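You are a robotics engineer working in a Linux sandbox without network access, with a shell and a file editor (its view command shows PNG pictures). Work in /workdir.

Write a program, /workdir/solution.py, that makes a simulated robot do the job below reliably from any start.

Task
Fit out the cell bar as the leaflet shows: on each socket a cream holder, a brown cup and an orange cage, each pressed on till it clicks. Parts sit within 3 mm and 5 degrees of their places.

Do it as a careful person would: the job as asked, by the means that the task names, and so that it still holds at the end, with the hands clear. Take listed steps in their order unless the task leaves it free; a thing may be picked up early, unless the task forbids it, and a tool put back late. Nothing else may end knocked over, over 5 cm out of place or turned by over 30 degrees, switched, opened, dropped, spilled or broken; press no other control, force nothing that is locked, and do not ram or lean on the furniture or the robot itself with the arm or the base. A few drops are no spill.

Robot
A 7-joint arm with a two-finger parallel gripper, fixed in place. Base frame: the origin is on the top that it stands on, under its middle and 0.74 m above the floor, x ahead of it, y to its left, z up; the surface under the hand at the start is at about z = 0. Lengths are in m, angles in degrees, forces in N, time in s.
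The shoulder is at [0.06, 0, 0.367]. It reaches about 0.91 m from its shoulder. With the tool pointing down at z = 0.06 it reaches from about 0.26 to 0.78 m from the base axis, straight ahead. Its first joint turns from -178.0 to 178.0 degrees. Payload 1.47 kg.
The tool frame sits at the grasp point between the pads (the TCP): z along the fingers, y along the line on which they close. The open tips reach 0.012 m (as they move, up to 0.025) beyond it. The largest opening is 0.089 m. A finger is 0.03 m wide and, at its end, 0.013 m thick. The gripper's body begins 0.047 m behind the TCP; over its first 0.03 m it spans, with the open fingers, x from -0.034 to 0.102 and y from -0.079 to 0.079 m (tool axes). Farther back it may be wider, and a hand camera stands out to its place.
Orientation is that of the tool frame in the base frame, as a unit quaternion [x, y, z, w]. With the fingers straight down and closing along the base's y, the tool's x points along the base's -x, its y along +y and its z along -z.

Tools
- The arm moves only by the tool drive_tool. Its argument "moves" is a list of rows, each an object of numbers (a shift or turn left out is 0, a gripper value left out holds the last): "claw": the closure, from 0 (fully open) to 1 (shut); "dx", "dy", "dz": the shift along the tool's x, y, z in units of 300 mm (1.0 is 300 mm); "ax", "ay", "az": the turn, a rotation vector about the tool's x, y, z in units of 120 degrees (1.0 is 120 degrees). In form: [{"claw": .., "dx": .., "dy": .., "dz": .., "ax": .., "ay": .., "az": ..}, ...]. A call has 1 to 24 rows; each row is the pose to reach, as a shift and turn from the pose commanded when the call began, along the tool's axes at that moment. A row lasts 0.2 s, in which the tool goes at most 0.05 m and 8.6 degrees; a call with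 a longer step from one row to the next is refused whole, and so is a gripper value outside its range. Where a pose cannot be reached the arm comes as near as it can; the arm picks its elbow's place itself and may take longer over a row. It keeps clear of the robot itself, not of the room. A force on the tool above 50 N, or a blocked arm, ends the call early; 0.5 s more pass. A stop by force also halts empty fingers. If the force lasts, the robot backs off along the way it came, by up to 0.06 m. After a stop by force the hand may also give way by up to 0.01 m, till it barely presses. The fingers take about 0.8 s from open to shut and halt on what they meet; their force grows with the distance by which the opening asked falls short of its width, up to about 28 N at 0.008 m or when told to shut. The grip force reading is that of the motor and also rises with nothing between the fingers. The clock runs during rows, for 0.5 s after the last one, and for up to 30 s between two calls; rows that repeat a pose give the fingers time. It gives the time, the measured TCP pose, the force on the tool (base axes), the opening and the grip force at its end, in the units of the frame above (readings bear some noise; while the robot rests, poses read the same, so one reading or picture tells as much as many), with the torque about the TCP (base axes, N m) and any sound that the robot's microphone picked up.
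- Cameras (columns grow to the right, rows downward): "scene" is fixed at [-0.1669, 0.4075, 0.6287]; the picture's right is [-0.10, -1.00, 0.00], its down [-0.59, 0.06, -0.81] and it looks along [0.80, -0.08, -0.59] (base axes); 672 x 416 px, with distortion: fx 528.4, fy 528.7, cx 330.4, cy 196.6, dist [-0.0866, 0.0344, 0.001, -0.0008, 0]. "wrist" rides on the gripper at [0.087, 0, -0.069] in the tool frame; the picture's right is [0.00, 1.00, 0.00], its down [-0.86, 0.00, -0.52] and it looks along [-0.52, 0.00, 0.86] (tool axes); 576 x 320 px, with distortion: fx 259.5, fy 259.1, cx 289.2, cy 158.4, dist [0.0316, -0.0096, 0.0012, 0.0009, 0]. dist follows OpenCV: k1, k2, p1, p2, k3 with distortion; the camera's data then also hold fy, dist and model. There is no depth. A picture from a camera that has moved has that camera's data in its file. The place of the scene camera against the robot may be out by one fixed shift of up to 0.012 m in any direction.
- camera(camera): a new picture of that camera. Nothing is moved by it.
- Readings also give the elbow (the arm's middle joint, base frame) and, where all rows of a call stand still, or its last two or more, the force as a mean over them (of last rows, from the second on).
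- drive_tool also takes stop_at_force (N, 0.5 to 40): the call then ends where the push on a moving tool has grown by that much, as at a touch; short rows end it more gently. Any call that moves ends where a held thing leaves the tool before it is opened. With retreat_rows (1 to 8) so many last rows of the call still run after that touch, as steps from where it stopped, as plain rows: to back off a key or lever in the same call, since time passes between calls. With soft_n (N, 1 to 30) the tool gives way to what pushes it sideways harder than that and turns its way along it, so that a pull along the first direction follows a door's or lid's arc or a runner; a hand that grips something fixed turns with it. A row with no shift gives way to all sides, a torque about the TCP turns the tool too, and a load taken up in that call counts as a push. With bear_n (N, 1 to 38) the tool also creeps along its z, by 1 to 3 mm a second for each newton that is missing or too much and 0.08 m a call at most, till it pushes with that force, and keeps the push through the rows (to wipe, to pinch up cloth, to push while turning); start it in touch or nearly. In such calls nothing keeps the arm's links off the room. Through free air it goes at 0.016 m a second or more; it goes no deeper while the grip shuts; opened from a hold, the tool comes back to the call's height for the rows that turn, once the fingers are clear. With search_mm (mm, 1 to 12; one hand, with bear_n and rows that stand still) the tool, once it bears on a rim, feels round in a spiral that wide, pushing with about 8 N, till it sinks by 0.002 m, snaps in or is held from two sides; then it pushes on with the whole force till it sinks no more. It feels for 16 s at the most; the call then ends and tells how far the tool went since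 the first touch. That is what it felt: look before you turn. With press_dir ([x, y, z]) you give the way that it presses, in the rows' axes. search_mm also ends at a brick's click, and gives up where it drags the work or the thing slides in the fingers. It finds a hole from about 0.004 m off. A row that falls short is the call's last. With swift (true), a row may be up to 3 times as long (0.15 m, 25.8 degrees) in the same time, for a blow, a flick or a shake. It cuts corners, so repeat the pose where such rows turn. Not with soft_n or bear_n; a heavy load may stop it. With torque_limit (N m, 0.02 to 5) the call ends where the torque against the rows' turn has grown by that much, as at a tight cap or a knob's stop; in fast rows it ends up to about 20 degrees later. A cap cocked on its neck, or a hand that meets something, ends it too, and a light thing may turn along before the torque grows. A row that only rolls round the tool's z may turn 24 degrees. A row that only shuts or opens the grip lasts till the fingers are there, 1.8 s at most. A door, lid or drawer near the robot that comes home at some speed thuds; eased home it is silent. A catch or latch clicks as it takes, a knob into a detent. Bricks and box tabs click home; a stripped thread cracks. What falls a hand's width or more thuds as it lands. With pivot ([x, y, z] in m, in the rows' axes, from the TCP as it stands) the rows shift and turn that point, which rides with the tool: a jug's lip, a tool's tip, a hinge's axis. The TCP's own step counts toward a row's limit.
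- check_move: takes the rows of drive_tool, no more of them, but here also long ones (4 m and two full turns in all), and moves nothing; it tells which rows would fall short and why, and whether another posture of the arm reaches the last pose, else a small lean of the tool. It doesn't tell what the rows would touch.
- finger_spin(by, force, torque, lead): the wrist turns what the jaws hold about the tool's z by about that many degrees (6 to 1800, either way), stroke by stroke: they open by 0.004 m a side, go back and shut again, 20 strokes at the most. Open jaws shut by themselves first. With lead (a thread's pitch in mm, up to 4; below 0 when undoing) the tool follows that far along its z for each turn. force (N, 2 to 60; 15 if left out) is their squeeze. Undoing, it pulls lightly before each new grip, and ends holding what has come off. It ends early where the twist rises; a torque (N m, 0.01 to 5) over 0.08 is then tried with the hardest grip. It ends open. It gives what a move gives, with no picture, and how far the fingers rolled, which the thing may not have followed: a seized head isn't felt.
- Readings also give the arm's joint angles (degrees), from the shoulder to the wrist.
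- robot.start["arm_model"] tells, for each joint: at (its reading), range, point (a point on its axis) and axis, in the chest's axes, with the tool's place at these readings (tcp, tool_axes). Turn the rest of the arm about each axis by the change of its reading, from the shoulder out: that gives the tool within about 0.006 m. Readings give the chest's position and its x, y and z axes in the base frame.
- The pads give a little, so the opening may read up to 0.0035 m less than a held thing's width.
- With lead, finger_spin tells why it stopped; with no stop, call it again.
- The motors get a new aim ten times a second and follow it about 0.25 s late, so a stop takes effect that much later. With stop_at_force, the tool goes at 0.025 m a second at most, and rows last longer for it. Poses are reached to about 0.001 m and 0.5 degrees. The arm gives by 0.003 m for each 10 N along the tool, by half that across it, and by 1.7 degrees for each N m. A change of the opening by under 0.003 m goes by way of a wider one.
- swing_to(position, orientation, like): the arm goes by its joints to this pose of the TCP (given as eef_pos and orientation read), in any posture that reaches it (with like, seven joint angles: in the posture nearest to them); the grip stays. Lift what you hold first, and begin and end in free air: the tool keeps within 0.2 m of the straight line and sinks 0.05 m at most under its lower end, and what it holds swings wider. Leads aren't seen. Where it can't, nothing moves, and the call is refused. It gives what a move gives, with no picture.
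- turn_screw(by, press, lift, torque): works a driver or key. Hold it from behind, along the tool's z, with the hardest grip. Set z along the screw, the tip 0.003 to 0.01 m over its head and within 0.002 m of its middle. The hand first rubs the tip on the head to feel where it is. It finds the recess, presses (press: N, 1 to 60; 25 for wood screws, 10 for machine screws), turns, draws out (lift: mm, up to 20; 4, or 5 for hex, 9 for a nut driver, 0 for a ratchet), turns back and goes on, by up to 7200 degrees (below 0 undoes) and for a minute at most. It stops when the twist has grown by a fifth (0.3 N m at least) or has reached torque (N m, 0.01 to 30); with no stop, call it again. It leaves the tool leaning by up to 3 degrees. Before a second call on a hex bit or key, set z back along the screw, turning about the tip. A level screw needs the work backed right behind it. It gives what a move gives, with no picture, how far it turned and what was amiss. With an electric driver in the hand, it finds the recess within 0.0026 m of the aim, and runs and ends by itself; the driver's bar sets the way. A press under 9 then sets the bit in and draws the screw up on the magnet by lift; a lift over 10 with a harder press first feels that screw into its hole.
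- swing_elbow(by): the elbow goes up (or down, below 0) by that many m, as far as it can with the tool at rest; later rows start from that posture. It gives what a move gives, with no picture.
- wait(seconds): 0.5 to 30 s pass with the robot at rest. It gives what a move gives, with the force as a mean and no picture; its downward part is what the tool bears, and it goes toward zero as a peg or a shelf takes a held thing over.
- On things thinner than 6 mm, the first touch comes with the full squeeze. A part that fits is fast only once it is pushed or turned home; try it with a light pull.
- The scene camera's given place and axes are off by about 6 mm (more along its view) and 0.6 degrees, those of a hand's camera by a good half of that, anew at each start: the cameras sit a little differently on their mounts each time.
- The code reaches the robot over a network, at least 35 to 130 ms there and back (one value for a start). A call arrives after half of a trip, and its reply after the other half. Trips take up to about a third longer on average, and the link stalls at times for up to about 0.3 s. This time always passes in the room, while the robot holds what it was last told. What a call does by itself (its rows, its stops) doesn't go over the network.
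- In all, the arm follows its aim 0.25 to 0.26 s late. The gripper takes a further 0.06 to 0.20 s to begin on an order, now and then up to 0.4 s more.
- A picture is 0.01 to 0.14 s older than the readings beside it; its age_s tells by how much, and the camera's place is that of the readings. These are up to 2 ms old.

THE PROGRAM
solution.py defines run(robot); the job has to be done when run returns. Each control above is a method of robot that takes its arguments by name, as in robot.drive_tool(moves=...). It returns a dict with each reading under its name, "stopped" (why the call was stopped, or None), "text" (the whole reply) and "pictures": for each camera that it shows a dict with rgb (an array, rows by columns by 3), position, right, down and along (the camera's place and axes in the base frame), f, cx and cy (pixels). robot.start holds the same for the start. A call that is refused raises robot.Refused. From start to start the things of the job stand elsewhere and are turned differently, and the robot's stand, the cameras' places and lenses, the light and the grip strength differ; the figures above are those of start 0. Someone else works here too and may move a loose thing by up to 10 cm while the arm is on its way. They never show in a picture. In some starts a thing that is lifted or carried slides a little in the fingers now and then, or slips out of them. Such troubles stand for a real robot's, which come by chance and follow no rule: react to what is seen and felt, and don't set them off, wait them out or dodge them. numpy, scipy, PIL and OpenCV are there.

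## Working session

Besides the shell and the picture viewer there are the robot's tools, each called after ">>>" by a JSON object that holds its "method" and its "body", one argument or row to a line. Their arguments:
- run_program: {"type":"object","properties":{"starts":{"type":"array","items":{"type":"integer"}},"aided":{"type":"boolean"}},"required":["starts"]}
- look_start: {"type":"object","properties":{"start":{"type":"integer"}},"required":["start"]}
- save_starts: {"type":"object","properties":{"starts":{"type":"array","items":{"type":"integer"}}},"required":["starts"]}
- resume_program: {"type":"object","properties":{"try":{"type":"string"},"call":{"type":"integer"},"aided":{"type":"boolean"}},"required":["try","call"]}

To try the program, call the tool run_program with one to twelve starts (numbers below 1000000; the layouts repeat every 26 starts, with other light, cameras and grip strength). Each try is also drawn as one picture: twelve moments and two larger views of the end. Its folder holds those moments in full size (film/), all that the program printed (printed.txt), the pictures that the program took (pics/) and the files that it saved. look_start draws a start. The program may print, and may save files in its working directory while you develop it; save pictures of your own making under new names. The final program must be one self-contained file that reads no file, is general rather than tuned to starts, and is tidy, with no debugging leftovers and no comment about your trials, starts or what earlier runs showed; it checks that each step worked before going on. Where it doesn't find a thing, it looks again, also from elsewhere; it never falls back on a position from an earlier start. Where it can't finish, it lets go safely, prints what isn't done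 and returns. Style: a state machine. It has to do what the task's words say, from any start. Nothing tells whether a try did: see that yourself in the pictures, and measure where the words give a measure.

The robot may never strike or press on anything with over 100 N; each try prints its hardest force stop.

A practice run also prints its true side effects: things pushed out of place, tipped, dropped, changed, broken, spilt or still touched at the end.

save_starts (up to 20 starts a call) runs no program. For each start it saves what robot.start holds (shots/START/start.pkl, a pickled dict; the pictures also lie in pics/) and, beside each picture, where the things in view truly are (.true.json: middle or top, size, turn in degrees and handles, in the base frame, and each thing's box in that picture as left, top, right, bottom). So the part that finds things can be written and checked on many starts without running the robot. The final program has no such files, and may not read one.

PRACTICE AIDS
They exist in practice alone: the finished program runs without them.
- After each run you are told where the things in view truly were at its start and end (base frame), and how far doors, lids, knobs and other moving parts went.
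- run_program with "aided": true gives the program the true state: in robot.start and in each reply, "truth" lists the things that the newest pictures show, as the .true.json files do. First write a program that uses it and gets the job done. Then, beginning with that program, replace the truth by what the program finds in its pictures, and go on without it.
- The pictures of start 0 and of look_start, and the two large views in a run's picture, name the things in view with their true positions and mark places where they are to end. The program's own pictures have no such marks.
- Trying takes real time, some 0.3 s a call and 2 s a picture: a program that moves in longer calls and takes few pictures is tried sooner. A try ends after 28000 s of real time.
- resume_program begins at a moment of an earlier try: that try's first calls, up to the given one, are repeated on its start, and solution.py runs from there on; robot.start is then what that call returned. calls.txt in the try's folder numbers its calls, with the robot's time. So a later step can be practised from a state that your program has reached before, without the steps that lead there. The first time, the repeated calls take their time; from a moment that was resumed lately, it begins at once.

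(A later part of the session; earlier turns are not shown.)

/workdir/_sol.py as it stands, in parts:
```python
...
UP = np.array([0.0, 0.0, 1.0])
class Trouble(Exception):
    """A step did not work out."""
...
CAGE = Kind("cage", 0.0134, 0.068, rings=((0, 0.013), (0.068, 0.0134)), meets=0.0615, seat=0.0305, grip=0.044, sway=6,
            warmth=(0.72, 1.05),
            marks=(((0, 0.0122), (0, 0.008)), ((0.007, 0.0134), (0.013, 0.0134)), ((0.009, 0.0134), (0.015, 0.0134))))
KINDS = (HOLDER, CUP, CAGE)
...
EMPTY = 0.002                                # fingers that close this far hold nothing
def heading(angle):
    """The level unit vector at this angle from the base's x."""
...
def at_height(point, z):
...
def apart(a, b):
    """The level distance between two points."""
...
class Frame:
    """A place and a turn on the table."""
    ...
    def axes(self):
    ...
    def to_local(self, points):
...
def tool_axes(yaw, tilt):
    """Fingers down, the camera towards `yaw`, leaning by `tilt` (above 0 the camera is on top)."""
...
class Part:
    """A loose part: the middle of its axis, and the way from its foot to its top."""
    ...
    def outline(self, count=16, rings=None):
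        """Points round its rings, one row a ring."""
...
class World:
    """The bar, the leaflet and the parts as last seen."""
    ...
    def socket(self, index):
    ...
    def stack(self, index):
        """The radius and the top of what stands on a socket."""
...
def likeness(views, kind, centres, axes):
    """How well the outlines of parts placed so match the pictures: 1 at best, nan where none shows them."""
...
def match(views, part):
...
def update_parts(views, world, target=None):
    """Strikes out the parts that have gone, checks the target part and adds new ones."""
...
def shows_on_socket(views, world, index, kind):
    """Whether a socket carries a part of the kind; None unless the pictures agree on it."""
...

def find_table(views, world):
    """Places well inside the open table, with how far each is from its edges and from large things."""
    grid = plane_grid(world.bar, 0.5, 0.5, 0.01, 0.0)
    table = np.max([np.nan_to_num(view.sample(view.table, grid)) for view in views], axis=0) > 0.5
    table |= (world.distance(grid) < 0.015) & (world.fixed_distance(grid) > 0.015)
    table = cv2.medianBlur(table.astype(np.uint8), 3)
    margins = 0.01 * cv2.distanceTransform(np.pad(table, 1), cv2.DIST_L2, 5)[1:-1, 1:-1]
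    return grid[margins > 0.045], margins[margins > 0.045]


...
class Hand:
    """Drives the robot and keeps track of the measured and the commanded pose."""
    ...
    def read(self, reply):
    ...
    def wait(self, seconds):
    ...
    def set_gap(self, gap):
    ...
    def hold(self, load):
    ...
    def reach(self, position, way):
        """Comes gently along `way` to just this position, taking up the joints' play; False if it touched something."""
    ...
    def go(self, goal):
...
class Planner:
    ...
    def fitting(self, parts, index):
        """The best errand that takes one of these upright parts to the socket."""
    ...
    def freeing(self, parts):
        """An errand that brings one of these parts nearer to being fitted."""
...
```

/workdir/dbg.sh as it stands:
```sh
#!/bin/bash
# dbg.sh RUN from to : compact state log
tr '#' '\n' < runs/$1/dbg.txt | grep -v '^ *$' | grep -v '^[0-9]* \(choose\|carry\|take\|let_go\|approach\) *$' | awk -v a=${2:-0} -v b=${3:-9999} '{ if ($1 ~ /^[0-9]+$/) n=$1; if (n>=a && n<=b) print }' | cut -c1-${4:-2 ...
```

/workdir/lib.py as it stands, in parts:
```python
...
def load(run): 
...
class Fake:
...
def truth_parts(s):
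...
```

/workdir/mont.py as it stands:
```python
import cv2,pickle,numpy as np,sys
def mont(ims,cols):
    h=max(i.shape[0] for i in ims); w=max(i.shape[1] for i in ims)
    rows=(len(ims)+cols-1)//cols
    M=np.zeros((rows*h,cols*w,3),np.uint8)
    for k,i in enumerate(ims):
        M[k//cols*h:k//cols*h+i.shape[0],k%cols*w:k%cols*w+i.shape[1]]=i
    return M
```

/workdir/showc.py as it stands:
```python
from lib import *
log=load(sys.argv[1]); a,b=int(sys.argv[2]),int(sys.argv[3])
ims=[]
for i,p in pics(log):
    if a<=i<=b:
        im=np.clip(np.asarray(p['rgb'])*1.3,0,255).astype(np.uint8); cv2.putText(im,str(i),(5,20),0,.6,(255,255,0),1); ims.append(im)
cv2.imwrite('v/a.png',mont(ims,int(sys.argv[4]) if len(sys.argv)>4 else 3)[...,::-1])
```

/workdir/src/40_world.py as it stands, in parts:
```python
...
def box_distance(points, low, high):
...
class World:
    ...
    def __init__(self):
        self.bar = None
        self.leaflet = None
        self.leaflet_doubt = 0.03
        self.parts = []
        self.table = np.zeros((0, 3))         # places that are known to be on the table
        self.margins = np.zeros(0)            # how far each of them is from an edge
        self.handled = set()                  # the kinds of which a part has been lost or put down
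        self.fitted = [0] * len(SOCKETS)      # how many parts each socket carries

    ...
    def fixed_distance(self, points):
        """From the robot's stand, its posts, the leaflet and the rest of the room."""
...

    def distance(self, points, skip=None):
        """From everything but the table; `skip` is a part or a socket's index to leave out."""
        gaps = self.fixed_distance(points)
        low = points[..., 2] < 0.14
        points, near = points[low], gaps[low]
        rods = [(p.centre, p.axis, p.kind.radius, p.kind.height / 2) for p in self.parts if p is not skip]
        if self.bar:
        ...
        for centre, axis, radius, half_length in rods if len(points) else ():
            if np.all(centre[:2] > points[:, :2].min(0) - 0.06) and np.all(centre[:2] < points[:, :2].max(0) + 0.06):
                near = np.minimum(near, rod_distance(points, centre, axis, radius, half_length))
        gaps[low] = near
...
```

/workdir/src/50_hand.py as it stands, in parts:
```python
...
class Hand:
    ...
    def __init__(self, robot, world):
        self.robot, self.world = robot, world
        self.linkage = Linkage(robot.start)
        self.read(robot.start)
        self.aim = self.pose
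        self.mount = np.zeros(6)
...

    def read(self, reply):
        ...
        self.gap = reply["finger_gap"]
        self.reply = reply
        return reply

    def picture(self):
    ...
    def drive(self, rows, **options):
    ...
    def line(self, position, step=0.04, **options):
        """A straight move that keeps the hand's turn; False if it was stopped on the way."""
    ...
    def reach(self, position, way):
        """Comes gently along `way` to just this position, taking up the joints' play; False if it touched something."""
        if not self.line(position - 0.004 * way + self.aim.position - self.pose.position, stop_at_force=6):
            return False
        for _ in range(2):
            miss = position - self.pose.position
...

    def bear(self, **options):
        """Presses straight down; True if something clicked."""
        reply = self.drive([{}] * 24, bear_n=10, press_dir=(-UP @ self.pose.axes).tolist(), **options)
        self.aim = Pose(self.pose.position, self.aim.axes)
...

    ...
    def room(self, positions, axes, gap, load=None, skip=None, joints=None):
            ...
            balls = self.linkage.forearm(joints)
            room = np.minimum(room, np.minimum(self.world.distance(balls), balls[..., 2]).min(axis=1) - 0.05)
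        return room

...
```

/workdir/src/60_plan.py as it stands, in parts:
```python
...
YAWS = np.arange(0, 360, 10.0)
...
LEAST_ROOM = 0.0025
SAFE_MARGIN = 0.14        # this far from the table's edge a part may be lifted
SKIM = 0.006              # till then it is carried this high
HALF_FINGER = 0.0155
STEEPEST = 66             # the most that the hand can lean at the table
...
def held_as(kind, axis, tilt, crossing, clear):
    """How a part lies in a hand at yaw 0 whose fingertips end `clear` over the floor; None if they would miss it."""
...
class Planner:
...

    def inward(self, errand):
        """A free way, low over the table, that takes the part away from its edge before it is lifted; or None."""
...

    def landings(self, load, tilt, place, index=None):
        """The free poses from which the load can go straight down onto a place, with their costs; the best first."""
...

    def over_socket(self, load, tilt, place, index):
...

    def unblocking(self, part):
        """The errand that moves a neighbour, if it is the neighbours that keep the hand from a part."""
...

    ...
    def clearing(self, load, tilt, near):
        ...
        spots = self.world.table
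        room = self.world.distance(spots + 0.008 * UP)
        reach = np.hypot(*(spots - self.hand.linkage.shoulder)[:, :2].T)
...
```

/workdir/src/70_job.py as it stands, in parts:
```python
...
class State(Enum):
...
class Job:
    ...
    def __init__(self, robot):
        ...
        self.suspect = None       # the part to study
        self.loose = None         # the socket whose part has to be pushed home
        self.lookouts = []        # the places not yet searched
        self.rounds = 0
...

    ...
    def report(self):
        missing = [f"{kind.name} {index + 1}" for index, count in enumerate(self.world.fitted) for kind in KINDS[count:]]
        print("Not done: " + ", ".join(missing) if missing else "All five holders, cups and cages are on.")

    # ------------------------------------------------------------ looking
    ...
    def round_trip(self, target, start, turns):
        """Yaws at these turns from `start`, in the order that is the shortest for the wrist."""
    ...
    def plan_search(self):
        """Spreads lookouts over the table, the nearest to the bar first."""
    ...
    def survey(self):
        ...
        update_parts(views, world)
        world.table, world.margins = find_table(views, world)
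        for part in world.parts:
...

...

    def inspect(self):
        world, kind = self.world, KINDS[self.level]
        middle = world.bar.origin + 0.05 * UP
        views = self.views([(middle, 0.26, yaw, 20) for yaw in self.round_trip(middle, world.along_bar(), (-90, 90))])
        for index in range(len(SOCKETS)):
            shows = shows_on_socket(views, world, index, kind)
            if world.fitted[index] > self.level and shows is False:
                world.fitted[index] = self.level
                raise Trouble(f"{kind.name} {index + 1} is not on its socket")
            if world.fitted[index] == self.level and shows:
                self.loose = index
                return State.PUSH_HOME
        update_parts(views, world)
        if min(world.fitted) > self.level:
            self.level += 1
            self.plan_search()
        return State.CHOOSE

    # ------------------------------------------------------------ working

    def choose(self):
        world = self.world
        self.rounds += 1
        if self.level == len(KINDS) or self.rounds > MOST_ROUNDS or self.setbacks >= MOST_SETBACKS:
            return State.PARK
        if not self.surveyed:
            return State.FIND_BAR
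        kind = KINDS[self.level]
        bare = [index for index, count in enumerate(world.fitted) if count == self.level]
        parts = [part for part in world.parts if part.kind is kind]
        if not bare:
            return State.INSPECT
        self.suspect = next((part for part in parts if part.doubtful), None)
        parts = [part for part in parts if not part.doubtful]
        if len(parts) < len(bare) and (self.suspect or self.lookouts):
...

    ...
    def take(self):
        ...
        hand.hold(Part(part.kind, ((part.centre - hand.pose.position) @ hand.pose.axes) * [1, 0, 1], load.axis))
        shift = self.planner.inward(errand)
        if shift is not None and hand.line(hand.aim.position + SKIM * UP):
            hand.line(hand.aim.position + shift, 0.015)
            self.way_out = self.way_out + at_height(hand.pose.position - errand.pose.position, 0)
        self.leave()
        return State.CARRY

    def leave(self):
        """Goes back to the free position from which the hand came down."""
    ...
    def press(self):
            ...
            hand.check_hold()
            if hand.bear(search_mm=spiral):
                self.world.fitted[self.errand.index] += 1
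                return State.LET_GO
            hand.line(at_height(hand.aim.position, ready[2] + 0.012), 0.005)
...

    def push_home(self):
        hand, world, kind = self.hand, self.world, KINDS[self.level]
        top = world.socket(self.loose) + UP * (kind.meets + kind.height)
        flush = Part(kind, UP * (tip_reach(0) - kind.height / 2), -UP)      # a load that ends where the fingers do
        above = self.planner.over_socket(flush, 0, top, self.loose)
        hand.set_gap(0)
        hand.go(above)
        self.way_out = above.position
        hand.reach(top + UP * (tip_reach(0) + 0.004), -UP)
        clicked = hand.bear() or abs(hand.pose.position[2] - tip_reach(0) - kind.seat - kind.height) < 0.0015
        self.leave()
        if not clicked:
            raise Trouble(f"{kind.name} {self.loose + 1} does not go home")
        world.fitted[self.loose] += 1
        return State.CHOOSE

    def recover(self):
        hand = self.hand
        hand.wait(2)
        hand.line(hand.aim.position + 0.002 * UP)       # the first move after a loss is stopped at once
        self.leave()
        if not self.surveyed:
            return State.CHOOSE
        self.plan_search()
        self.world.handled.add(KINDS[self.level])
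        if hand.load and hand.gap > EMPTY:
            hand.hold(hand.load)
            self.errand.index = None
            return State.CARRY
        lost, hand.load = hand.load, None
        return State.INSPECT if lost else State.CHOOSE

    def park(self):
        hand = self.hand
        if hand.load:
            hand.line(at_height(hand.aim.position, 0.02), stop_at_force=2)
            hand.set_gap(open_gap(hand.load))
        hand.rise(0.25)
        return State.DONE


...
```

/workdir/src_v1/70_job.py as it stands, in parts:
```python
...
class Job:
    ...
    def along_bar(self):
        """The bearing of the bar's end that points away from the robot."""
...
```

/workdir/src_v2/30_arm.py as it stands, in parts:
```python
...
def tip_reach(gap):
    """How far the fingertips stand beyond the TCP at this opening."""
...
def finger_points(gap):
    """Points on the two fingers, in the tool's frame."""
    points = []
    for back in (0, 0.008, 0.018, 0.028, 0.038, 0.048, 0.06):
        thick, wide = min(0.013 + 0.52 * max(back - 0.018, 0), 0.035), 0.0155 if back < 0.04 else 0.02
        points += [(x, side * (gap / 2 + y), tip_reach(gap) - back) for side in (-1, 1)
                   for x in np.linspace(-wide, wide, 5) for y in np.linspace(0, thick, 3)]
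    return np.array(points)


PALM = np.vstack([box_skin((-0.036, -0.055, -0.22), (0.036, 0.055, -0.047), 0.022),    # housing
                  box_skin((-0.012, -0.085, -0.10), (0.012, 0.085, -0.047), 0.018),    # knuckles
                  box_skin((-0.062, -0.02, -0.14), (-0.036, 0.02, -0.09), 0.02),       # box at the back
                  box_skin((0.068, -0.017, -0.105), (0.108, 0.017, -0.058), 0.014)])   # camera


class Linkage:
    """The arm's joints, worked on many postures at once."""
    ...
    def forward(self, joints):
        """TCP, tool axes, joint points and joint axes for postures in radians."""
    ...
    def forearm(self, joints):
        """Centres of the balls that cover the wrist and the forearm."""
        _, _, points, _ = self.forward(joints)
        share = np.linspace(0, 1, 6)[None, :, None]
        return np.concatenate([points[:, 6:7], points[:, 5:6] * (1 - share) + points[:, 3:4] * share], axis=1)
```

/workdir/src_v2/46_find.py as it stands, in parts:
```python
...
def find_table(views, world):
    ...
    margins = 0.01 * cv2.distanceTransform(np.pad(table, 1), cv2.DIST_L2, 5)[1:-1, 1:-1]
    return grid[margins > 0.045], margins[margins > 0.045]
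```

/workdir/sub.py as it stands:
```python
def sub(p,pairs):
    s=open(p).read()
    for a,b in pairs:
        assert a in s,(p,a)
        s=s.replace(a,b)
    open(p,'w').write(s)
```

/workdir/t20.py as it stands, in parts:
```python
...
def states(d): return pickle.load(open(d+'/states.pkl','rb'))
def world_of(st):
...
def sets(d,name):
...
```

```bash
cd /workdir; cp -r src src_v3; cat t28.py; cat t8.py; ./dbg.sh 029_start2 | tail -22
```

```text
# offline: how often can a dropped part be freed?
from t20 import *
from multiprocessing import Pool
import collections
RUNS=sorted(glob.glob('runs/025_*')+glob.glob('runs/026_*')+glob.glob('runs/024_*'))
_c={}
def base(d):
    if d not in _c:
        log=load(d); S=states(d)
        k=next(i for i,s in enumerate(S) if s[1]=='choose')
        st=S[k]; w=world_of(st)
        V=[view_at(log,i,st[2],w.bar) for i in range(st[0]) if log[i][0]=='camera' and 'wrist' in log[i][2]['pictures']]
        start={k:v for k,v in log[0][2].items()}
        _c[d]=(start,S,find_table(V,w))
    return _c[d]
def scene(seed):
    r=np.random.default_rng(seed); d=RUNS[seed%len(RUNS)]
    start,S,tab=base(d)
    st=[s for s in S if s[1]=='take']; st=st[r.integers(len(st))]
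    w=world_of(st); w.table,w.margins=tab
    src=next(p for p,q in zip(w.parts,st[6]) if q[5]); w.parts.remove(src); kind=src.kind
    w.parts=[p for p in w.parts if not p.doubtful]
    idx=[k for k in range(5) if w.fitted[k]==KINDS.index(kind)]
    if not idx: return None
    h=Hand(Fake(start),w); index=min(idx,key=lambda k: apart(w.socket(k),h.linkage.shoulder))
    u=r.random(); axis=heading(r.uniform(0,360)) if u<.75 or kind is CAGE else -UP if u<.9 else UP
    t=r.choice([0,r.random()]); pos=at_height(src.centre*(1-t)+t*w.socket(index),0)
    way=heading(r.uniform(0,360)); dist=r.exponential(.1)
    if abs(axis[2])<.5 and r.random()<.5: way=np.cross(axis,UP)
    def mk(p): 
        q=Part(kind,p+UP*(kind.radius if abs(axis[2])<.5 else kind.height/2),axis,False,True); return q
    def pts(q): return np.vstack(list(q.outline(12,[(z,kind.radius) for z in np.linspace(0,kind.height,8)])))
    free=lambda p: min(w.distance(pts(mk(p))).min(), w.fixed_distance(pts(mk(p))).min()-.003)>0.0003
    n=0
    while not free(pos) and n<200: pos=pos+way*.002; n+=1
    if n>=200: return None
    hit=False
    for _ in range(int(dist/.001)):
        if not free(pos+way*.001): hit=True; break
        pos=pos+way*.001
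    if hit and r.random()<.5:
        p2=pos-way*r.exponential(.01)
        if free(p2): pos=p2
    if np.min(np.linalg.norm(w.table-pos,axis=1))>.05: return None
    part=mk(pos); w.parts.append(part)
    return w,h,part,index,d
def why(w,p):
    c=p.centre[None]; out=[]
    if w.bar_distance(c)[0]<.05: out.append('bar')
    if box_distance(c+.07*UP,*PLATE)[0]<.05: out.append('plate')
    elif w.fixed_distance(c)[0]<.04: out.append('leaf/fence')
    if any(apart(q.centre,p.centre)<.05 for q in w.parts if q is not p): out.append('part')
    r=np.hypot(*p.centre[:2]); out+=['far']*int(r>.75)+['near']*int(r<.25)
    return '+'.join(out)
def one(seed):
    s=scene(seed)
    if not s: return None
    w,h,part,index,d=s; P=Planner(h,w); t=time.time()
    e=(P.fitting([part],index) if part.upright else None) or P.freeing([part])
    res='none' if not e else 'fit' if e.index is not None else 'other' if e.part is not part else 'tip' if e.tilt==STEEPEST else 'shift'
    if e and e.index is None:
        w.parts.remove(e.part)
        try: P.clearing(e.load,e.tilt,e.hover.position)
        except Trouble: res+='/noplace'
    return seed,part.kind.name,'ly' if part.lying else 'up' if part.upright else 'dn',res,why(w,part),part.centre.round(3),round(time.time()-t,1)
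if __name__=='__main__':
    with Pool(os.cpu_count()) as p: R=[r for r in p.map(one,sorted(range(int(sys.argv[1])),key=lambda s:s%len(RUNS)),chunksize=10) if r]
    print(len(R),collections.Counter(r[3] for r in R),'max t',max(r[6] for r in R))
    print(collections.Counter((r[1],r[4]) for r in R if r[3] not in('fit','tip','shift')).most_common())
    pickle.dump(R,open('/tmp/cov.pkl','wb'))
from lib import *
L=pickle.load(open('layouts.pkl','rb'))
for s in map(int,sys.argv[1:] or range(26)):
    st=pickle.load(open(f'shots/{s}/start.pkl','rb'))
    w=World(); h=Hand(Fake(st),w); w.bar=Frame(*L[s][0]); w.parts=truth_parts(s)
    w.leaflet=Frame(*L[s][1]); w.leaflet_doubt=.008
    pl=Planner(h,w); out=[]; t0=time.time(); n=len(w.parts)
    order=np.argsort([apart(w.socket(k),h.linkage.shoulder) for k in range(5)])
    for lv,kind in enumerate(KINDS):
        for k in order:
            ps=[p for p in w.parts if p.kind is kind]
            if not ps: break
            g=pl.fitting_grip(ps,int(k))
            if g is None:
                for p in ps:
                    g=pl.shifting_grip(p); out.append('%s SHIFT%s %s'%(kind.name,p.centre[:2],g and 't%.0f c%.1f'%(lean_of(g.load),g.cost))); w.parts.remove(p)
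                break
            tilt=lean_of(g.load)
            if abs(tilt)>11 or g.cost>5: out.append('%s t%.0f c%.1f %s'%(kind.name,tilt,g.cost,g.part.centre[:2]))
            w.parts.remove(g.part); w.fitted[k]+=1; h.pose=g.hover
    print(s,n,'%.0fs'%(time.time()-t0),'rho %.2f-%.2f'%tuple(apart(w.socket(k),h.linkage.shoulder) for k in order[[0,-1]]),' | '.join(out),flush=True)
390 study +cage(0.594,-0.213,0.013 ly-159) -cage(0.593,-0.213,0.013 ly-159?) 
398 choose CHOOSE: there is no way to take a cage
398 recover  
400 study +cage(0.593,-0.213,0.013 ly-159) -cage(0.594,-0.213,0.013 ly-159?) 
408 choose CHOOSE: there is no way to take a cage
408 recover  
410 study +cage(0.593,-0.213,0.013 ly-159) -cage(0.593,-0.213,0.013 ly-159?) 
418 choose CHOOSE: there is no way to take a cage
418 recover  
420 study +cage(0.593,-0.212,0.013 ly-159) -cage(0.593,-0.213,0.013 ly-159?) 
428 choose CHOOSE: there is no way to take a cage
428 recover  
430 study +cage(0.593,-0.213,0.013 ly-159) -cage(0.593,-0.212,0.013 ly-159?) 
438 choose CHOOSE: there is no way to take a cage
438 recover  
440 study +cage(0.594,-0.213,0.013 ly-159) -cage(0.593,-0.213,0.013 ly-159?) 
448 choose CHOOSE: there is no way to take a cage
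448 recover  
450 study +cage(0.593,-0.213,0.013 ly-159) -cage(0.594,-0.213,0.013 ly-159?) 
458 choose CHOOSE: there is no way to take a cage
458 recover  
460 park  Not done: cage 5
```

```bash
cd /workdir; cat > t31.py <<'E'
# offline plan check over all layouts
from lib import *
from multiprocessing import Pool
L=pickle.load(open('layouts.pkl','rb'))
def one(s):
    st=pickle.load(open(f'shots/{s}/start.pkl','rb'))
    w=World(); h=Hand(Fake(st),w); w.bar=Frame(*L[s][0]); w.parts=truth_parts(s)
    for p in w.parts: p.doubtful=False
    w.leaflet=Frame(*L[s][1]); w.leaflet_doubt=.008
    pl=Planner(h,w); out=[]; t0=time.time(); n=len(w.parts); tot=0
    order=np.argsort([apart(w.socket(k),h.linkage.shoulder) for k in range(5)])
    for lv,kind in enumerate(KINDS):
        for k in order:
            ps=[p for p in w.parts if p.kind is kind]
            if not ps: w.fitted[k]+=1; continue
            g=pl.fitting(ps,int(k))
            if g is None:
                g=pl.freeing(ps); out.append('%s FREE%s %s'%(kind.name,ps[0].centre[:2],g and 't%.0f c%.1f'%(g.tilt,g.cost))); w.parts.remove(ps[0]); w.fitted[k]+=1
                continue
            tot+=g.cost
            if abs(g.tilt)>21 or g.cost>9: out.append('%s t%.0f c%.1f'%(kind.name,g.tilt,g.cost))
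            w.parts.remove(g.part); w.fitted[k]+=1; h.pose=g.hover
    return '%d n%d %.0fs tot %.0f '%(s,n,time.time()-t0,tot)+' | '.join(out)
if __name__=='__main__':
    with Pool(os.cpu_count()) as p: print('\n'.join(p.map(one,range(26))))
E
nproc; time python t31.py > /tmp/before.txt; cat /tmp/before.txt
```

```text
2
0 n15 8s tot 4 
1 n14 13s tot 13 
2 n14 18s tot 34 
3 n15 12s tot 12 
4 n15 10s tot 6 
5 n15 24s tot 34 cage t-30 c7.1 | cage t-30 c7.0
6 n15 8s tot 8 
7 n15 15s tot 9 cup FREE[0.16  0.036] t-30 c8.4
8 n15 9s tot 2 
9 n15 10s tot 9 
10 n15 10s tot 10 
11 n15 12s tot 15 
12 n15 9s tot 14 
13 n15 16s tot 12 cup FREE[ 0.202 -0.001] t-30 c6.6
14 n15 11s tot 11 
15 n15 19s tot 36 cage t-30 c8.8
16 n15 20s tot 28 cup FREE[ 0.097 -0.15 ] t-30 c6.4 | cup FREE[0.208 0.015] t-20 c4.3
17 n15 17s tot 21 
18 n15 16s tot 18 
19 n15 11s tot 8 
20 n15 9s tot 9 
21 n15 15s tot 7 cup FREE[0.801 0.37 ] t40 c8.7
22 n15 9s tot 5 
23 n15 14s tot 17 
24 n15 13s tot 18 
25 n15 10s tot 13 
real	2m59.316s
user	5m15.570s
sys	0m20.235s
```

```bash
cd /workdir; cat > t32.py <<'E'
from t20 import *
for d,i in (('runs/025_start22',222),('runs/026_start60',281)):
    log=load(d); S=states(d); st=[s for s in S if s[0]<=i][-1]; w=world_of(st); h=Hand(Fake(log[0][2]),w)
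    print(d,w.fitted,w.bar)
    for j in range(i-2,i+2):
        r=log[j][2]; h.read(r)
        print(j,len(log[j][1].get('moves',[])),h.pose.position.round(3),'tiltz',h.pose.axes[:,2].round(2),'gap',h.gap,r['force'],r.get('heard'),r['stopped'])
        print('    ',[((w.socket(k)+UP*w.stack(k)[1]-h.pose.position)@h.pose.axes).round(3).tolist() for k in range(5)])
E
python t32.py; grep -i 'cage' runs/025_start22/printed.txt | head -20
```

```text
runs/025_start22 [3, 3, 3, 2, 2] Frame(origin=array([ 0.4398, -0.0758,  0.    ]), angle=np.float64(-0.07321773997424602))
220 1 [0.434 0.01  0.068] tiltz [ 0.  0. -1.] gap 0.0262 [-0.4, 0.1, -0.4] None None
     [[-0.059, 0.113, -0.031], [-0.012, 0.096, -0.031], [0.035, 0.079, -0.031], [0.082, 0.062, 0.007], [0.129, 0.045, 0.007]]
221 2 [0.434 0.01  0.075] tiltz [ 0.  0. -1.] gap 0.0262 [-0.5, -1.1, -1.1] None None
     [[-0.059, 0.113, -0.024], [-0.012, 0.096, -0.024], [0.035, 0.079, -0.024], [0.082, 0.062, 0.013], [0.129, 0.045, 0.013]]
222 4 [ 0.41  -0.016  0.074] tiltz [ 0.  0. -1.] gap 0.0262 [0.0, 0.2, 0.1] pop None
     [[-0.045, 0.08, -0.024], [0.002, 0.063, -0.024], [0.049, 0.046, -0.024], [0.096, 0.029, 0.013], [0.143, 0.012, 0.013]]
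223 7 [ 0.409 -0.016  0.182] tiltz [ 0.  0. -1.] gap 0.0262 [0.1, 0.2, -0.4] None None
     [[-0.044, 0.08, 0.083], [0.003, 0.063, 0.083], [0.05, 0.046, 0.083], [0.097, 0.029, 0.12], [0.144, 0.012, 0.12]]
runs/026_start60 [2, 2, 3, 3, 3] Frame(origin=array([0.3902, 0.2754, 0.    ]), angle=np.float64(180.02641458364351))
279 1 [0.302 0.406 0.068] tiltz [-0. -0. -1.] gap 0.026 [0.6, -0.1, 0.6] None None
     [[0.221, 0.058, 0.007], [0.174, 0.075, 0.007], [0.127, 0.092, -0.03], [0.08, 0.109, -0.03], [0.033, 0.127, -0.03]]
280 2 [0.302 0.405 0.074] tiltz [-0. -0. -1.] gap 0.026 [-0.5, -0.1, 0.0] None None
     [[0.221, 0.057, 0.013], [0.174, 0.074, 0.013], [0.127, 0.092, -0.024], [0.08, 0.109, -0.024], [0.033, 0.126, -0.024]]
281 6 [0.31  0.335 0.074] tiltz [-0. -0. -1.] gap 0.026 [0.0, -0.2, -0.2] pop None
     [[0.19, -0.007, 0.013], [0.143, 0.011, 0.013], [0.096, 0.028, -0.024], [0.049, 0.045, -0.024], [0.002, 0.063, -0.024]]
282 7 [0.31  0.336 0.183] tiltz [ 0. -0. -1.] gap 0.026 [-1.0, -0.6, -0.5] None None
     [[0.19, -0.005, 0.122], [0.143, 0.012, 0.122], [0.096, 0.029, 0.085], [0.049, 0.046, 0.085], [0.002, 0.064, 0.085]]
All five holders, cups and cages are on.
```

```bash
cd /workdir; cat > /tmp/ed.py <<'E'
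from sub import sub
sub('src/30_arm.py',[
("""    points = []
    for back in (0, 0.008, 0.018, 0.028, 0.038, 0.048, 0.06):
        thick, wide = min(0.013 + 0.52 * max(back - 0.018, 0), 0.035), 0.0155 if back < 0.04 else 0.02
        points += [(x, side * (gap / 2 + y), tip_reach(gap) - back) for side in (-1, 1)
                   for x in np.linspace(-wide, wide, 5) for y in np.linspace(0, thick, 3)]
    return np.array(points)
""","""    return np.array([(x * wide, side * (gap / 2 + y * thick), tip_reach(gap) - back) for back, wide, thick in FINGER
                     for side in (-1, 1) for x in (-1, -0.5, 0, 0.5, 1) for y in (0, 0.5, 1)])
"""),
("""PALM = np.vstack(""","""FINGER = ((0, 0.0155, 0.013), (0.008, 0.0155, 0.013), (0.018, 0.0155, 0.013), (0.028, 0.0155, 0.019),
          (0.038, 0.0155, 0.027), (0.046, 0.02, 0.04), (0.06, 0.02, 0.044))       # from the tip; half width; thickness
PALM = np.vstack("""),
("""0.014)])   # camera
""","""0.014)])   # camera
BALLS = np.array([0.068, 0.068, 0.08, 0.07, 0.06, 0.06, 0.06, 0.06])                   # radii, from the wrist to the elbow
"""),
("""        _, _, points, _ = self.forward(joints)
        share = np.linspace(0, 1, 6)[None, :, None]
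        return np.concatenate([points[:, 6:7], points[:, 5:6] * (1 - share) + points[:, 3:4] * share], axis=1)
""","""        _, tool, points, _ = self.forward(joints)
        wrist = points[:, 6:7] - np.array([[0.045], [0.095]]) * tool[:, None, :, 2]
        share = np.linspace(0, 1, 6)[:, None]
        return np.concatenate([wrist, points[:, 5:6] * (1 - share) + points[:, 3:4] * share], axis=1)
""")])
sub('src/40_world.py',[
("""        self.margins = np.zeros(0)            # how far each of them is from an edge
""",""),
("""    def distance(self, points, skip=None):
        \"\"\"From everything but the table; `skip` is a part or a socket's index to leave out.\"\"\"
        gaps = self.fixed_distance(points)
        low = points[..., 2] < 0.14
""","""    def distance(self, points, skip=None, within=0.04):
        \"\"\"From everything but the table, true up to `within`; `skip` is a part or a socket's index to leave out.\"\"\"
        gaps = self.fixed_distance(points)
        low = points[..., 2] < CAGE.meets + CAGE.height + within
"""),
("""            if np.all(centre[:2] > points[:, :2].min(0) - 0.06) and np.all(centre[:2] < points[:, :2].max(0) + 0.06):
""","""            if box_distance(at_height(centre, points[0, 2]), points.min(0), points.max(0)) < within + CAGE.height / 2:
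""")])
sub('src/46_find.py',[
("""    \"\"\"Places well inside the open table, with how far each is from its edges and from large things.\"\"\"""",
 """    \"\"\"Places on the table that are well away from its edges and from large things.\"\"\""""),
("""    return grid[margins > 0.045], margins[margins > 0.045]""","""    return grid[margins > 0.045]""")])
sub('src/50_hand.py',[
("""            room = np.minimum(room, np.minimum(self.world.distance(balls), balls[..., 2]).min(axis=1) - 0.05)
""","""            room = np.minimum(room, (np.minimum(self.world.distance(balls, within=0.11), balls[..., 2]) - BALLS).min(axis=1))
"""),
("""        self.robot, self.world = robot, world
        self.linkage = Linkage(robot.start)
""","""        self.robot, self.world = robot, world
        self.linkage = Linkage(robot.start)
        self.heard_pop = False                # a fitted part has been heard coming loose
"""),
("""        self.reply = reply
        return reply
""","""        self.heard_pop |= "pop" in str(reply.get("heard"))
        self.reply = reply
        return reply
"""),
("""        if not self.line(position - 0.004 * way + self.aim.position - self.pose.position, stop_at_force=6):
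            return False
""","""        near = position - 0.004 * way + self.aim.position - self.pose.position
        if not self.line(near, stop_at_force=6) or "leant on" in self.reply["text"]:
            return False
"""),
("""    def bear(self, **options):
        \"\"\"Presses straight down; True if something clicked.\"\"\"
        reply = self.drive([{}] * 24, bear_n=10,""","""    def bear(self, rows=24, **options):
        \"\"\"Presses straight down; True if something clicked.\"\"\"
        reply = self.drive([{}] * rows, bear_n=10,""")])
s=open('src/60_plan.py').read()
a=s.index('    def inward(self'); b=s.index('    def landings(')
open('src/60_plan.py','w').write(s[:a]+s[b:])
sub('src/60_plan.py',[("""SAFE_MARGIN = 0.14        # this far from the table's edge a part may be lifted
SKIM = 0.006              # till then it is carried this high
""",""),
("room = self.world.distance(spots + 0.008 * UP)","room = self.world.distance(spots + 0.008 * UP, within=0.07)")])
sub('src/70_job.py',[
("world.table, world.margins = find_table","world.table = find_table"),
("""        shift = self.planner.inward(errand)
        if shift is not None and hand.line(hand.aim.position + SKIM * UP):
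            hand.line(hand.aim.position + shift, 0.015)
            self.way_out = self.way_out + at_height(hand.pose.position - errand.pose.position, 0)
""",""),
("""            if hand.bear(search_mm=spiral):
""","""            if hand.bear(search_mm=spiral):
                hand.bear(rows=5)
""")])
E
PYTHONPATH=. python /tmp/ed.py; sed -i 's/w.table,w.margins=tab/w.table=tab/' t28.py; time python t31.py > /tmp/after.txt; paste -d'\n' /tmp/before.txt /tmp/after.txt | awk 'NR%2==1{a=$0} NR%2==0{print a "   =>   " $0}' | cut -c1-200
```

```text
0 n15 8s tot 4    =>   0 n15 10s tot 4 
1 n14 13s tot 13    =>   1 n14 13s tot 13 
2 n14 18s tot 34    =>   2 n14 18s tot 34 holder t-30 c7.5 | cup FREE[0.27  0.049] t-10 c3.1 | cage t-30 c6.1
3 n15 12s tot 12    =>   3 n15 21s tot 15 
4 n15 10s tot 6    =>   4 n15 11s tot 10 
5 n15 24s tot 34 cage t-30 c7.1 | cage t-30 c7.0   =>   5 n15 23s tot 37 cage t-30 c6.8 | cage t-30 c7.0
6 n15 8s tot 8    =>   6 n15 10s tot 10 
7 n15 15s tot 9 cup FREE[0.16  0.036] t-30 c8.4   =>   7 n15 13s tot 10 cup FREE[0.16  0.036] t-30 c8.3
8 n15 9s tot 2    =>   8 n15 12s tot 3 
9 n15 10s tot 9    =>   9 n15 13s tot 14 
10 n15 10s tot 10    =>   10 n15 10s tot 11 
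11 n15 12s tot 15    =>   11 n15 14s tot 15 
12 n15 9s tot 14    =>   12 n15 15s tot 17 
13 n15 16s tot 12 cup FREE[ 0.202 -0.001] t-30 c6.6   =>   13 n15 19s tot 14 cup FREE[ 0.202 -0.001] t-30 c6.4
14 n15 11s tot 11    =>   14 n15 13s tot 11 
15 n15 19s tot 36 cage t-30 c8.8   =>   15 n15 22s tot 45 cage t-30 c8.8
16 n15 20s tot 28 cup FREE[ 0.097 -0.15 ] t-30 c6.4 | cup FREE[0.208 0.015] t-20 c4.3   =>   16 n15 23s tot 30 cup FREE[ 0.097 -0.15 ] t-30 c6.4 | cup FREE[0.208 0.015] t-20 c4.3 | cage t-30 c6.6
17 n15 17s tot 21    =>   17 n15 19s tot 30 
18 n15 16s tot 18    =>   18 n15 17s tot 23 cage t-30 c6.1
19 n15 11s tot 8    =>   19 n15 10s tot 8 
20 n15 9s tot 9    =>   20 n15 16s tot 14 
21 n15 15s tot 7 cup FREE[0.801 0.37 ] t40 c8.7   =>   21 n15 16s tot 9 cup FREE[0.801 0.37 ] t40 c8.7
22 n15 9s tot 5    =>   22 n15 13s tot 7 
23 n15 14s tot 17    =>   23 n15 17s tot 25 
24 n15 13s tot 18    =>   24 n15 15s tot 11 cup FREE[ 0.202 -0.035] t-30 c6.7
25 n15 10s tot 13    =>   25 n15 15s tot 16 
real	3m24.985s
user	6m11.541s
sys	0m23.082s
```

```bash
cd /workdir; sed -i 's/(0.046, 0.02, 0.04), (0.06, 0.02, 0.044))  /(0.046, 0.02, 0.038), (0.06, 0.02, 0.04))  /' src/30_arm.py
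cat > /tmp/ed.py <<'E'
from sub import sub
sub('src/46_find.py',[
("""def find_table(views, world):""",'''def cage_on_socket(views, world, index):
    """A cage that has come down on a socket, straight or aslant; or None."""
    lean, yaw, shift, z = (a.ravel() for a in np.meshgrid(np.arange(0, 61, 3), np.arange(0, 360, 10), np.arange(-2, 3) * 0.004,
                                                          np.arange(CAGE.seat, CAGE.meets + 0.005, 0.004)))
    axes = -tool_axes(yaw, lean)[:, :, 2]
    centres = world.socket(index) + shift[:, None] * heading(yaw) + z[:, None] * UP + axes * CAGE.height / 2
    scores = np.nan_to_num(likeness(views, CAGE, centres, axes))
    best = np.argmax(scores)
    return Part(CAGE, centres[best], axes[best], doubtful=False, studied=True) if scores[best] > 0.6 else None


def find_table(views, world):''')])
E
PYTHONPATH=. python /tmp/ed.py
cat > t33.py <<'E'
from t20 import *
import _sol
for d in sorted(glob.glob('runs/019_*')+glob.glob('runs/02[2-9]_*')):
    if not os.path.exists(d+'/states.pkl'): continue
    try: SS=list(sets(d,'inspect'))
    except Exception as e: print(d,'skip',e); continue
    for st,w,V in SS:
        if min(w.fitted)<2 or min(w.fitted)==3 or max(w.fitted)==2 and not any(s[1]=='take' and min(s[5])==2 and s[0]<st[0] for s in states(d)): continue
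        out=[]; t=time.time()
        for k in range(5):
            if w.fitted[k]==2:
                p=cage_on_socket(V,w,k)
                out.append((k,shows_on_socket(V,w,k,CAGE),p and (round(float(np.degrees(np.arccos(p.axis[2])))),(p.centre-w.socket(k)-p.axis*.034).round(3),round(float(match(V,p)),2))))
        print(d,st[0],w.fitted,out,'%.1fs'%(time.time()-t),flush=True)
E
python t33.py 2>&1 | cut -c1-230
```

```text
Traceback (most recent call last):
  File "/workdir/t33.py", line 12, in <module>
    p=cage_on_socket(V,w,k)
  File "/workdir/_sol.py", line 769, in cage_on_socket
    scores = np.nan_to_num(likeness(views, CAGE, centres, axes))
                           ~~~~~~~~^^^^^^^^^^^^^^^^^^^^^^^^^^^^
  File "/workdir/_sol.py", line 613, in likeness
    inner = view.sample(view.tints[kind], np.concatenate([points - margin * ways, core], axis=1))
  File "/workdir/_sol.py", line 210, in sample
    return np.where(self.behind_bar(points), np.nan, self.pick(image, self.project(points)))
                                                     ~~~~~~~~~^^^^^^^^^^^^^^^^^^^^^^^^^^^^^
  File "/workdir/_sol.py", line 205, in pick
    values = cv2.remap(np.asarray(image, np.float32), grid, None, order, borderMode=cv2.BORDER_REPLICATE)
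cv2.error: OpenCV(4.12.0) /io/opencv/modules/imgproc/src/imgwarp.cpp:1713: error: (-215:Assertion failed) dst.cols < SHRT_MAX && dst.rows < SHRT_MAX && src.cols < SHRT_MAX && src.rows < SHRT_MAX in function 'remap'
```

```bash
cd /workdir; sed -i 's/np.arange(0, 61, 3), np.arange(0, 360, 10)/np.arange(0, 61, 4), np.arange(0, 360, 12)/' src/46_find.py; python t33.py 2>&1 | cut -c1-230
```

```text
runs/019_start19 255 [3, 3, 3, 2, 2] [(3, True, (0, array([0.  , 0.  , 0.03]), 0.97)), (4, False, None)] 1.2s
runs/022_start15 301 [3, 3, 3, 2, 2] [(3, False, None), (4, False, None)] 1.2s
runs/022_start17 232 [2, 2, 2, 2, 2] [(0, False, None), (1, False, None), (2, False, None), (3, False, None), (4, False, None)] 2.0s
runs/022_start17 296 [3, 3, 3, 2, 2] [(3, False, None), (4, False, None)] 0.8s
runs/024_start45 215 [3, 2, 2, 2, 2] [(1, False, None), (2, False, None), (3, False, None), (4, False, None)] 2.2s
runs/026_start60 218 [2, 2, 2, 3, 3] [(0, False, None), (1, False, None), (2, False, None)] 1.6s
runs/026_start60 300 [2, 3, 3, 3, 3] [(0, False, None)] 0.4s
runs/029_start0 357 [3, 3, 3, 3, 2] [(4, False, None)] 0.9s
runs/029_start1 349 [3, 2, 2, 2, 2] [(1, False, None), (2, False, None), (3, False, None), (4, False, None)] 1.6s
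runs/029_start10 346 [3, 3, 3, 3, 2] [(4, False, None)] 0.6s
runs/029_start13 425 [2, 2, 2, 2, 2] [(0, False, None), (1, False, None), (2, False, None), (3, False, None), (4, False, None)] 2.2s
runs/029_start14 421 [3, 3, 3, 3, 2] [(4, False, None)] 0.4s
runs/029_start18 561 [2, 2, 2, 2, 2] [(0, False, None), (1, False, None), (2, False, None), (3, False, None), (4, False, None)] 2.4s
runs/029_start2 337 [3, 3, 3, 2, 2] [(3, False, None), (4, False, None)] 0.9s
runs/029_start3 401 [2, 2, 3, 3, 3] [(0, False, None), (1, False, None)] 0.8s
runs/029_start4 351 [3, 3, 3, 2, 2] [(3, False, None), (4, False, None)] 0.8s
runs/029_start5 462 [3, 3, 3, 3, 2] [(4, True, (0, array([0.  , 0.  , 0.03]), 0.97))] 0.4s
runs/029_start7 369 [3, 2, 2, 2, 2] [(1, False, None), (2, False, None), (3, False, None), (4, False, None)] 1.6s
runs/029_start8 379 [2, 2, 2, 3, 3] [(0, False, None), (1, False, None), (2, True, (32, array([0.   , 0.004, 0.047]), 0.91))] 1.2s
```

```bash
cd /workdir; cat > /tmp/ed.py <<'E'
from sub import sub
sub('src/60_plan.py',[
("""    def unblocking(self, part):""",'''    def unseating(self, part):
        """The errand that draws a part that sits badly on its socket off along its own axis."""
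        lean = Rotation.align_vectors(part.axis, UP)[0].as_matrix()
        return self.take(part, held_as(part.kind, UP, 0, 0, part.kind.grip), lean @ tool_axes(YAWS, 0), 0, 0)

    def unblocking(self, part):''')])
s=open('src/70_job.py').read()
a=s.index('    def inspect(self'); b=s.index('    # ------------------------------------------------------------ working')
s=s[:a]+'''    def inspect(self):
        world, kind = self.world, KINDS[self.level]
        middle, self.errand = world.bar.origin + 0.05 * UP, None
        views = self.views([(middle, 0.26, yaw, 20) for yaw in self.round_trip(middle, world.along_bar(), (-90, 90))])
        for index, count in enumerate(world.fitted):
            cage = cage_on_socket(views, world, index) if count == self.level and kind is CAGE else None
            if cage and cage.axis[2] < np.cos(np.radians(10)):
                return self.unseat(cage)
            if cage or (count == self.level and shows_on_socket(views, world, index, kind)):
                world.fitted[index] += 1
                self.loose.add(index)
            elif count and shows_on_socket(views, world, index, KINDS[count - 1]) is False:
                world.fitted[index] -= 1
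                self.level = min(world.fitted)
                self.loose.discard(index)
                raise Trouble(f"{KINDS[count - 1].name} {index + 1} is not on its socket")
        update_parts(views, world)
        if min(world.fitted) > self.level and not self.loose:
            self.level += 1
            self.plan_search()
        return State.CHOOSE

'''+s[b:]
a=s.index('    def push_home(self'); b=s.index('    def park(self')
s=s[:a]+'''    def push_home(self):
        hand, world, index = self.hand, self.world, min(self.loose)
        kind = KINDS[world.fitted[index] - 1]
        top = world.socket(index) + UP * (kind.meets + kind.height)
        flush = Part(kind, UP * (tip_reach(0) - kind.height / 2), -UP)      # a load that ends where the fingers do
        above = self.planner.over_socket(flush, 0, top, index)
        hand.set_gap(0)
        hand.go(above)
        self.way_out = above.position
        hand.reach(top + UP * (tip_reach(0) + 0.004), -UP)
        clicked = hand.bear()
        foot = hand.pose.position[2] - tip_reach(0) - kind.height
        self.leave()
        self.loose.remove(index)
        if clicked or abs(foot - kind.seat) < 0.0015:
            return State.CHOOSE
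        world.fitted[index] -= 1
        self.level = min(world.fitted)
        if foot < kind.seat:
            raise Trouble(f"{kind.name} {index + 1} is not on its socket")
        return self.unseat(Part(kind, world.socket(index) + UP * (foot + kind.height / 2), doubtful=False, studied=True))

    def unseat(self, part):
        """Sets out to take a part that sits badly off its socket."""
        print(f"A {part.kind.name} sits badly on its socket.")
        self.setbacks += 1
        self.world.parts.append(part)
        self.errand = self.planner.unseating(part)
        return State.APPROACH if self.errand else State.PARK

    def recover(self):
        hand = self.hand
        hand.wait(2)
        hand.line(hand.aim.position + 0.002 * UP)       # the first move after a loss is stopped at once
        self.leave()
        if not self.surveyed:
            return State.CHOOSE
        self.plan_search()
        self.world.handled.add(KINDS[self.level])
        if hand.load and hand.gap > EMPTY:
            hand.hold(hand.load)
            self.errand.index = None
            return State.CARRY
        hand.load = None
        return State.INSPECT if self.errand else State.CHOOSE

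'''+s[b:]
open('src/70_job.py','w').write(s)
sub('src/70_job.py',[
("""        self.loose = None         # the socket whose part has to be pushed home
""","""        self.loose = set()        # the sockets whose parts have to be pushed home
"""),
("""        world = self.world
        self.rounds += 1
""","""        world, self.errand = self.world, None
        self.rounds += 1
"""),
("""            return State.FIND_BAR
        kind = KINDS[self.level]
""","""            return State.FIND_BAR
        if self.hand.heard_pop:
            self.hand.heard_pop, self.loose = False, {index for index, count in enumerate(world.fitted) if count}
            return State.INSPECT
        if self.loose:
            return State.PUSH_HOME
        kind = KINDS[self.level]
"""),
("""        missing = [f"{kind.name} {index + 1}" for index, count in enumerate(self.world.fitted) for kind in KINDS[count:]]
""","""        missing = [f"{kind.name} {index + 1}" for index, count in enumerate(self.world.fitted)
                   for kind in KINDS[count - (index in self.loose):]]
""")])
E
PYTHONPATH=. python /tmp/ed.py; python -c "import lib"; 
cat > t34.py <<'E'
from t20 import *
d='runs/029_start2'; log=load(d); S=states(d); st=[s for s in S if s[1]=='choose' and s[0]==398][0]; w=world_of(st); h=Hand(Fake(log[0][2]),w); P=Planner(h,w)
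p=w.parts[0]; print(p, w.leaflet, w.leaflet.to_local(p.outline(8)).round(3), w.fixed_distance(p.outline(8)).round(3))
print(P.freeing([p]))
E
python t34.py; python showc.py 029_start2 390 398 2
```

```text
Part(kind=Kind(name='cage', radius=0.0134, height=0.068, rings=((0, 0.013), (0.068, 0.0134)), meets=0.0615, seat=0.0305, grip=0.044, sway=6, warmth=(0.72, 1.05), marks=(((0, 0.0122), (0, 0.008)), ((0.007, 0.0134), (0.013, 0.0134)), ((0.009, 0.0134), (0.015, 0.0134)))), centre=array([ 0.5935, -0.2126,  0.0134]), axis=array([-0.9356, -0.353 ,  0.    ]), doubtful=False, studied=True) Frame(origin=array([ 0.4054, -0.2337,  0.    ]), angle=182.0) [[[-0.217 -0.038  0.013]
  [-0.218 -0.034  0.004]
  [-0.221 -0.025  0.   ]
  [-0.224 -0.017  0.004]
  [-0.225 -0.013  0.013]
  [-0.224 -0.017  0.023]
  [-0.221 -0.025  0.026]
  [-0.218 -0.034  0.023]]

 [[-0.152 -0.016  0.013]
  [-0.153 -0.013  0.004]
  [-0.156 -0.004  0.   ]
  [-0.16   0.005  0.004]
  [-0.161  0.009  0.013]
  [-0.16   0.005  0.023]
  [-0.156 -0.004  0.027]
  [-0.153 -0.013  0.023]]] [[0.042 0.035 0.025 0.02  0.021 0.027 0.035 0.042]
 [0.024 0.016 0.006 0.    0.002 0.008 0.016 0.024]]
None
```

View /workdir/v/a.png

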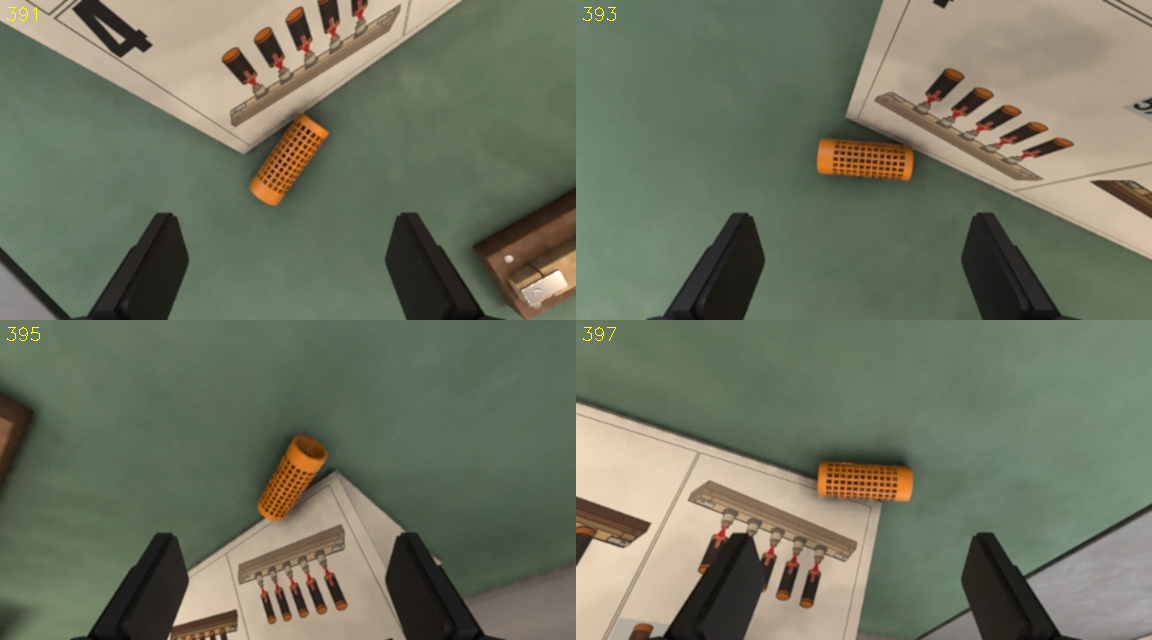

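```bash
cd /workdir; cat > t35.py <<'E'
from t20 import *
for d in sorted(glob.glob('runs/0[123]*')):
    if not os.path.exists(d+'/states.pkl') or not os.path.exists(d+'/dbg.txt'): continue
    if '_drop' in open(d+'/solution.py').read() or d[5:8] in ('028','020','021'): dev=True
    else: dev=False
    log=load(d); S=states(d); prev=None
    for i,(n,k,r) in enumerate(log):
        if 'finger_gap' not in r: continue
        claw=any('claw' in m for m in k.get('moves',[]))
        if prev and not claw and prev['grasp_force']>15 and prev['finger_gap']>.008 and abs(r['finger_gap']-prev['finger_gap'])>.002:
            st=[s for s in S if s[0]<=i][-1]
            a,b=np.array(prev['eef_pos']),np.array(r['eef_pos'])
            print(d[5:],'dev'*dev,i,n,st[1],'gap %.4f->%.4f'%(prev['finger_gap'],r['finger_gap']),a.round(3),b.round(3),'dt %.1f'%(r['t']-prev['t']),r.get('heard'),(r['stopped'] or '')[:30])
        prev=r
E
python t35.py
```

```text
019_start22 dev 123 drive_tool take gap 0.0122->0.0001 [0.65  0.052 0.032] [0.65  0.05  0.116] dt 1.7 None 
024_start45  212 drive_tool take gap 0.0269->0.0000 [0.388 0.54  0.068] [0.387 0.54  0.182] dt 2.0 None 
024_start50  67 drive_tool take gap 0.0188->0.0001 [0.431 0.224 0.029] [0.431 0.223 0.113] dt 1.8 None 
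025_start54  165 swing_to carry gap 0.0121->0.0001 [0.246 0.061 0.12 ] [ 0.441 -0.027  0.119] dt 1.6 None 
026_start60  215 swing_to carry gap 0.0268->0.0000 [0.55  0.166 0.183] [0.389 0.276 0.182] dt 1.3 thud 
026_start60  297 swing_to carry gap 0.0681->0.0000 [ 0.768 -0.004  0.137] [0.6   0.115 0.138] dt 2.4 thud the held thing left the tool; 
026_start61  43 swing_to carry gap 0.0188->0.0000 [0.649 0.042 0.113] [0.401 0.074 0.114] dt 2.1 None the held thing left the tool; 
026_start61  137 swing_to carry gap 0.0188->0.0000 [ 0.6   -0.026  0.109] [ 0.6   -0.026  0.109] dt 1.0 thud the held thing left the tool; 
026_start68  141 drive_tool take gap 0.0119->0.0001 [ 0.211 -0.166  0.042] [ 0.211 -0.197  0.12 ] dt 1.8 None 
026_start68  289 drive_tool take gap 0.0262->0.0000 [ 0.593 -0.053  0.068] [ 0.593 -0.053  0.153] dt 2.2 None stopped in row 6: the held thi
029_start18 dev 285 drive_tool put_down gap 0.0173->0.0120 [ 0.479 -0.14   0.11 ] [ 0.479 -0.14   0.039] dt 3.6 None 
029_start18 dev 444 drive_tool put_down gap 0.0118->0.0000 [ 0.444 -0.171  0.111] [ 0.444 -0.17   0.073] dt 2.3 None stopped in row 2: the held thi
```

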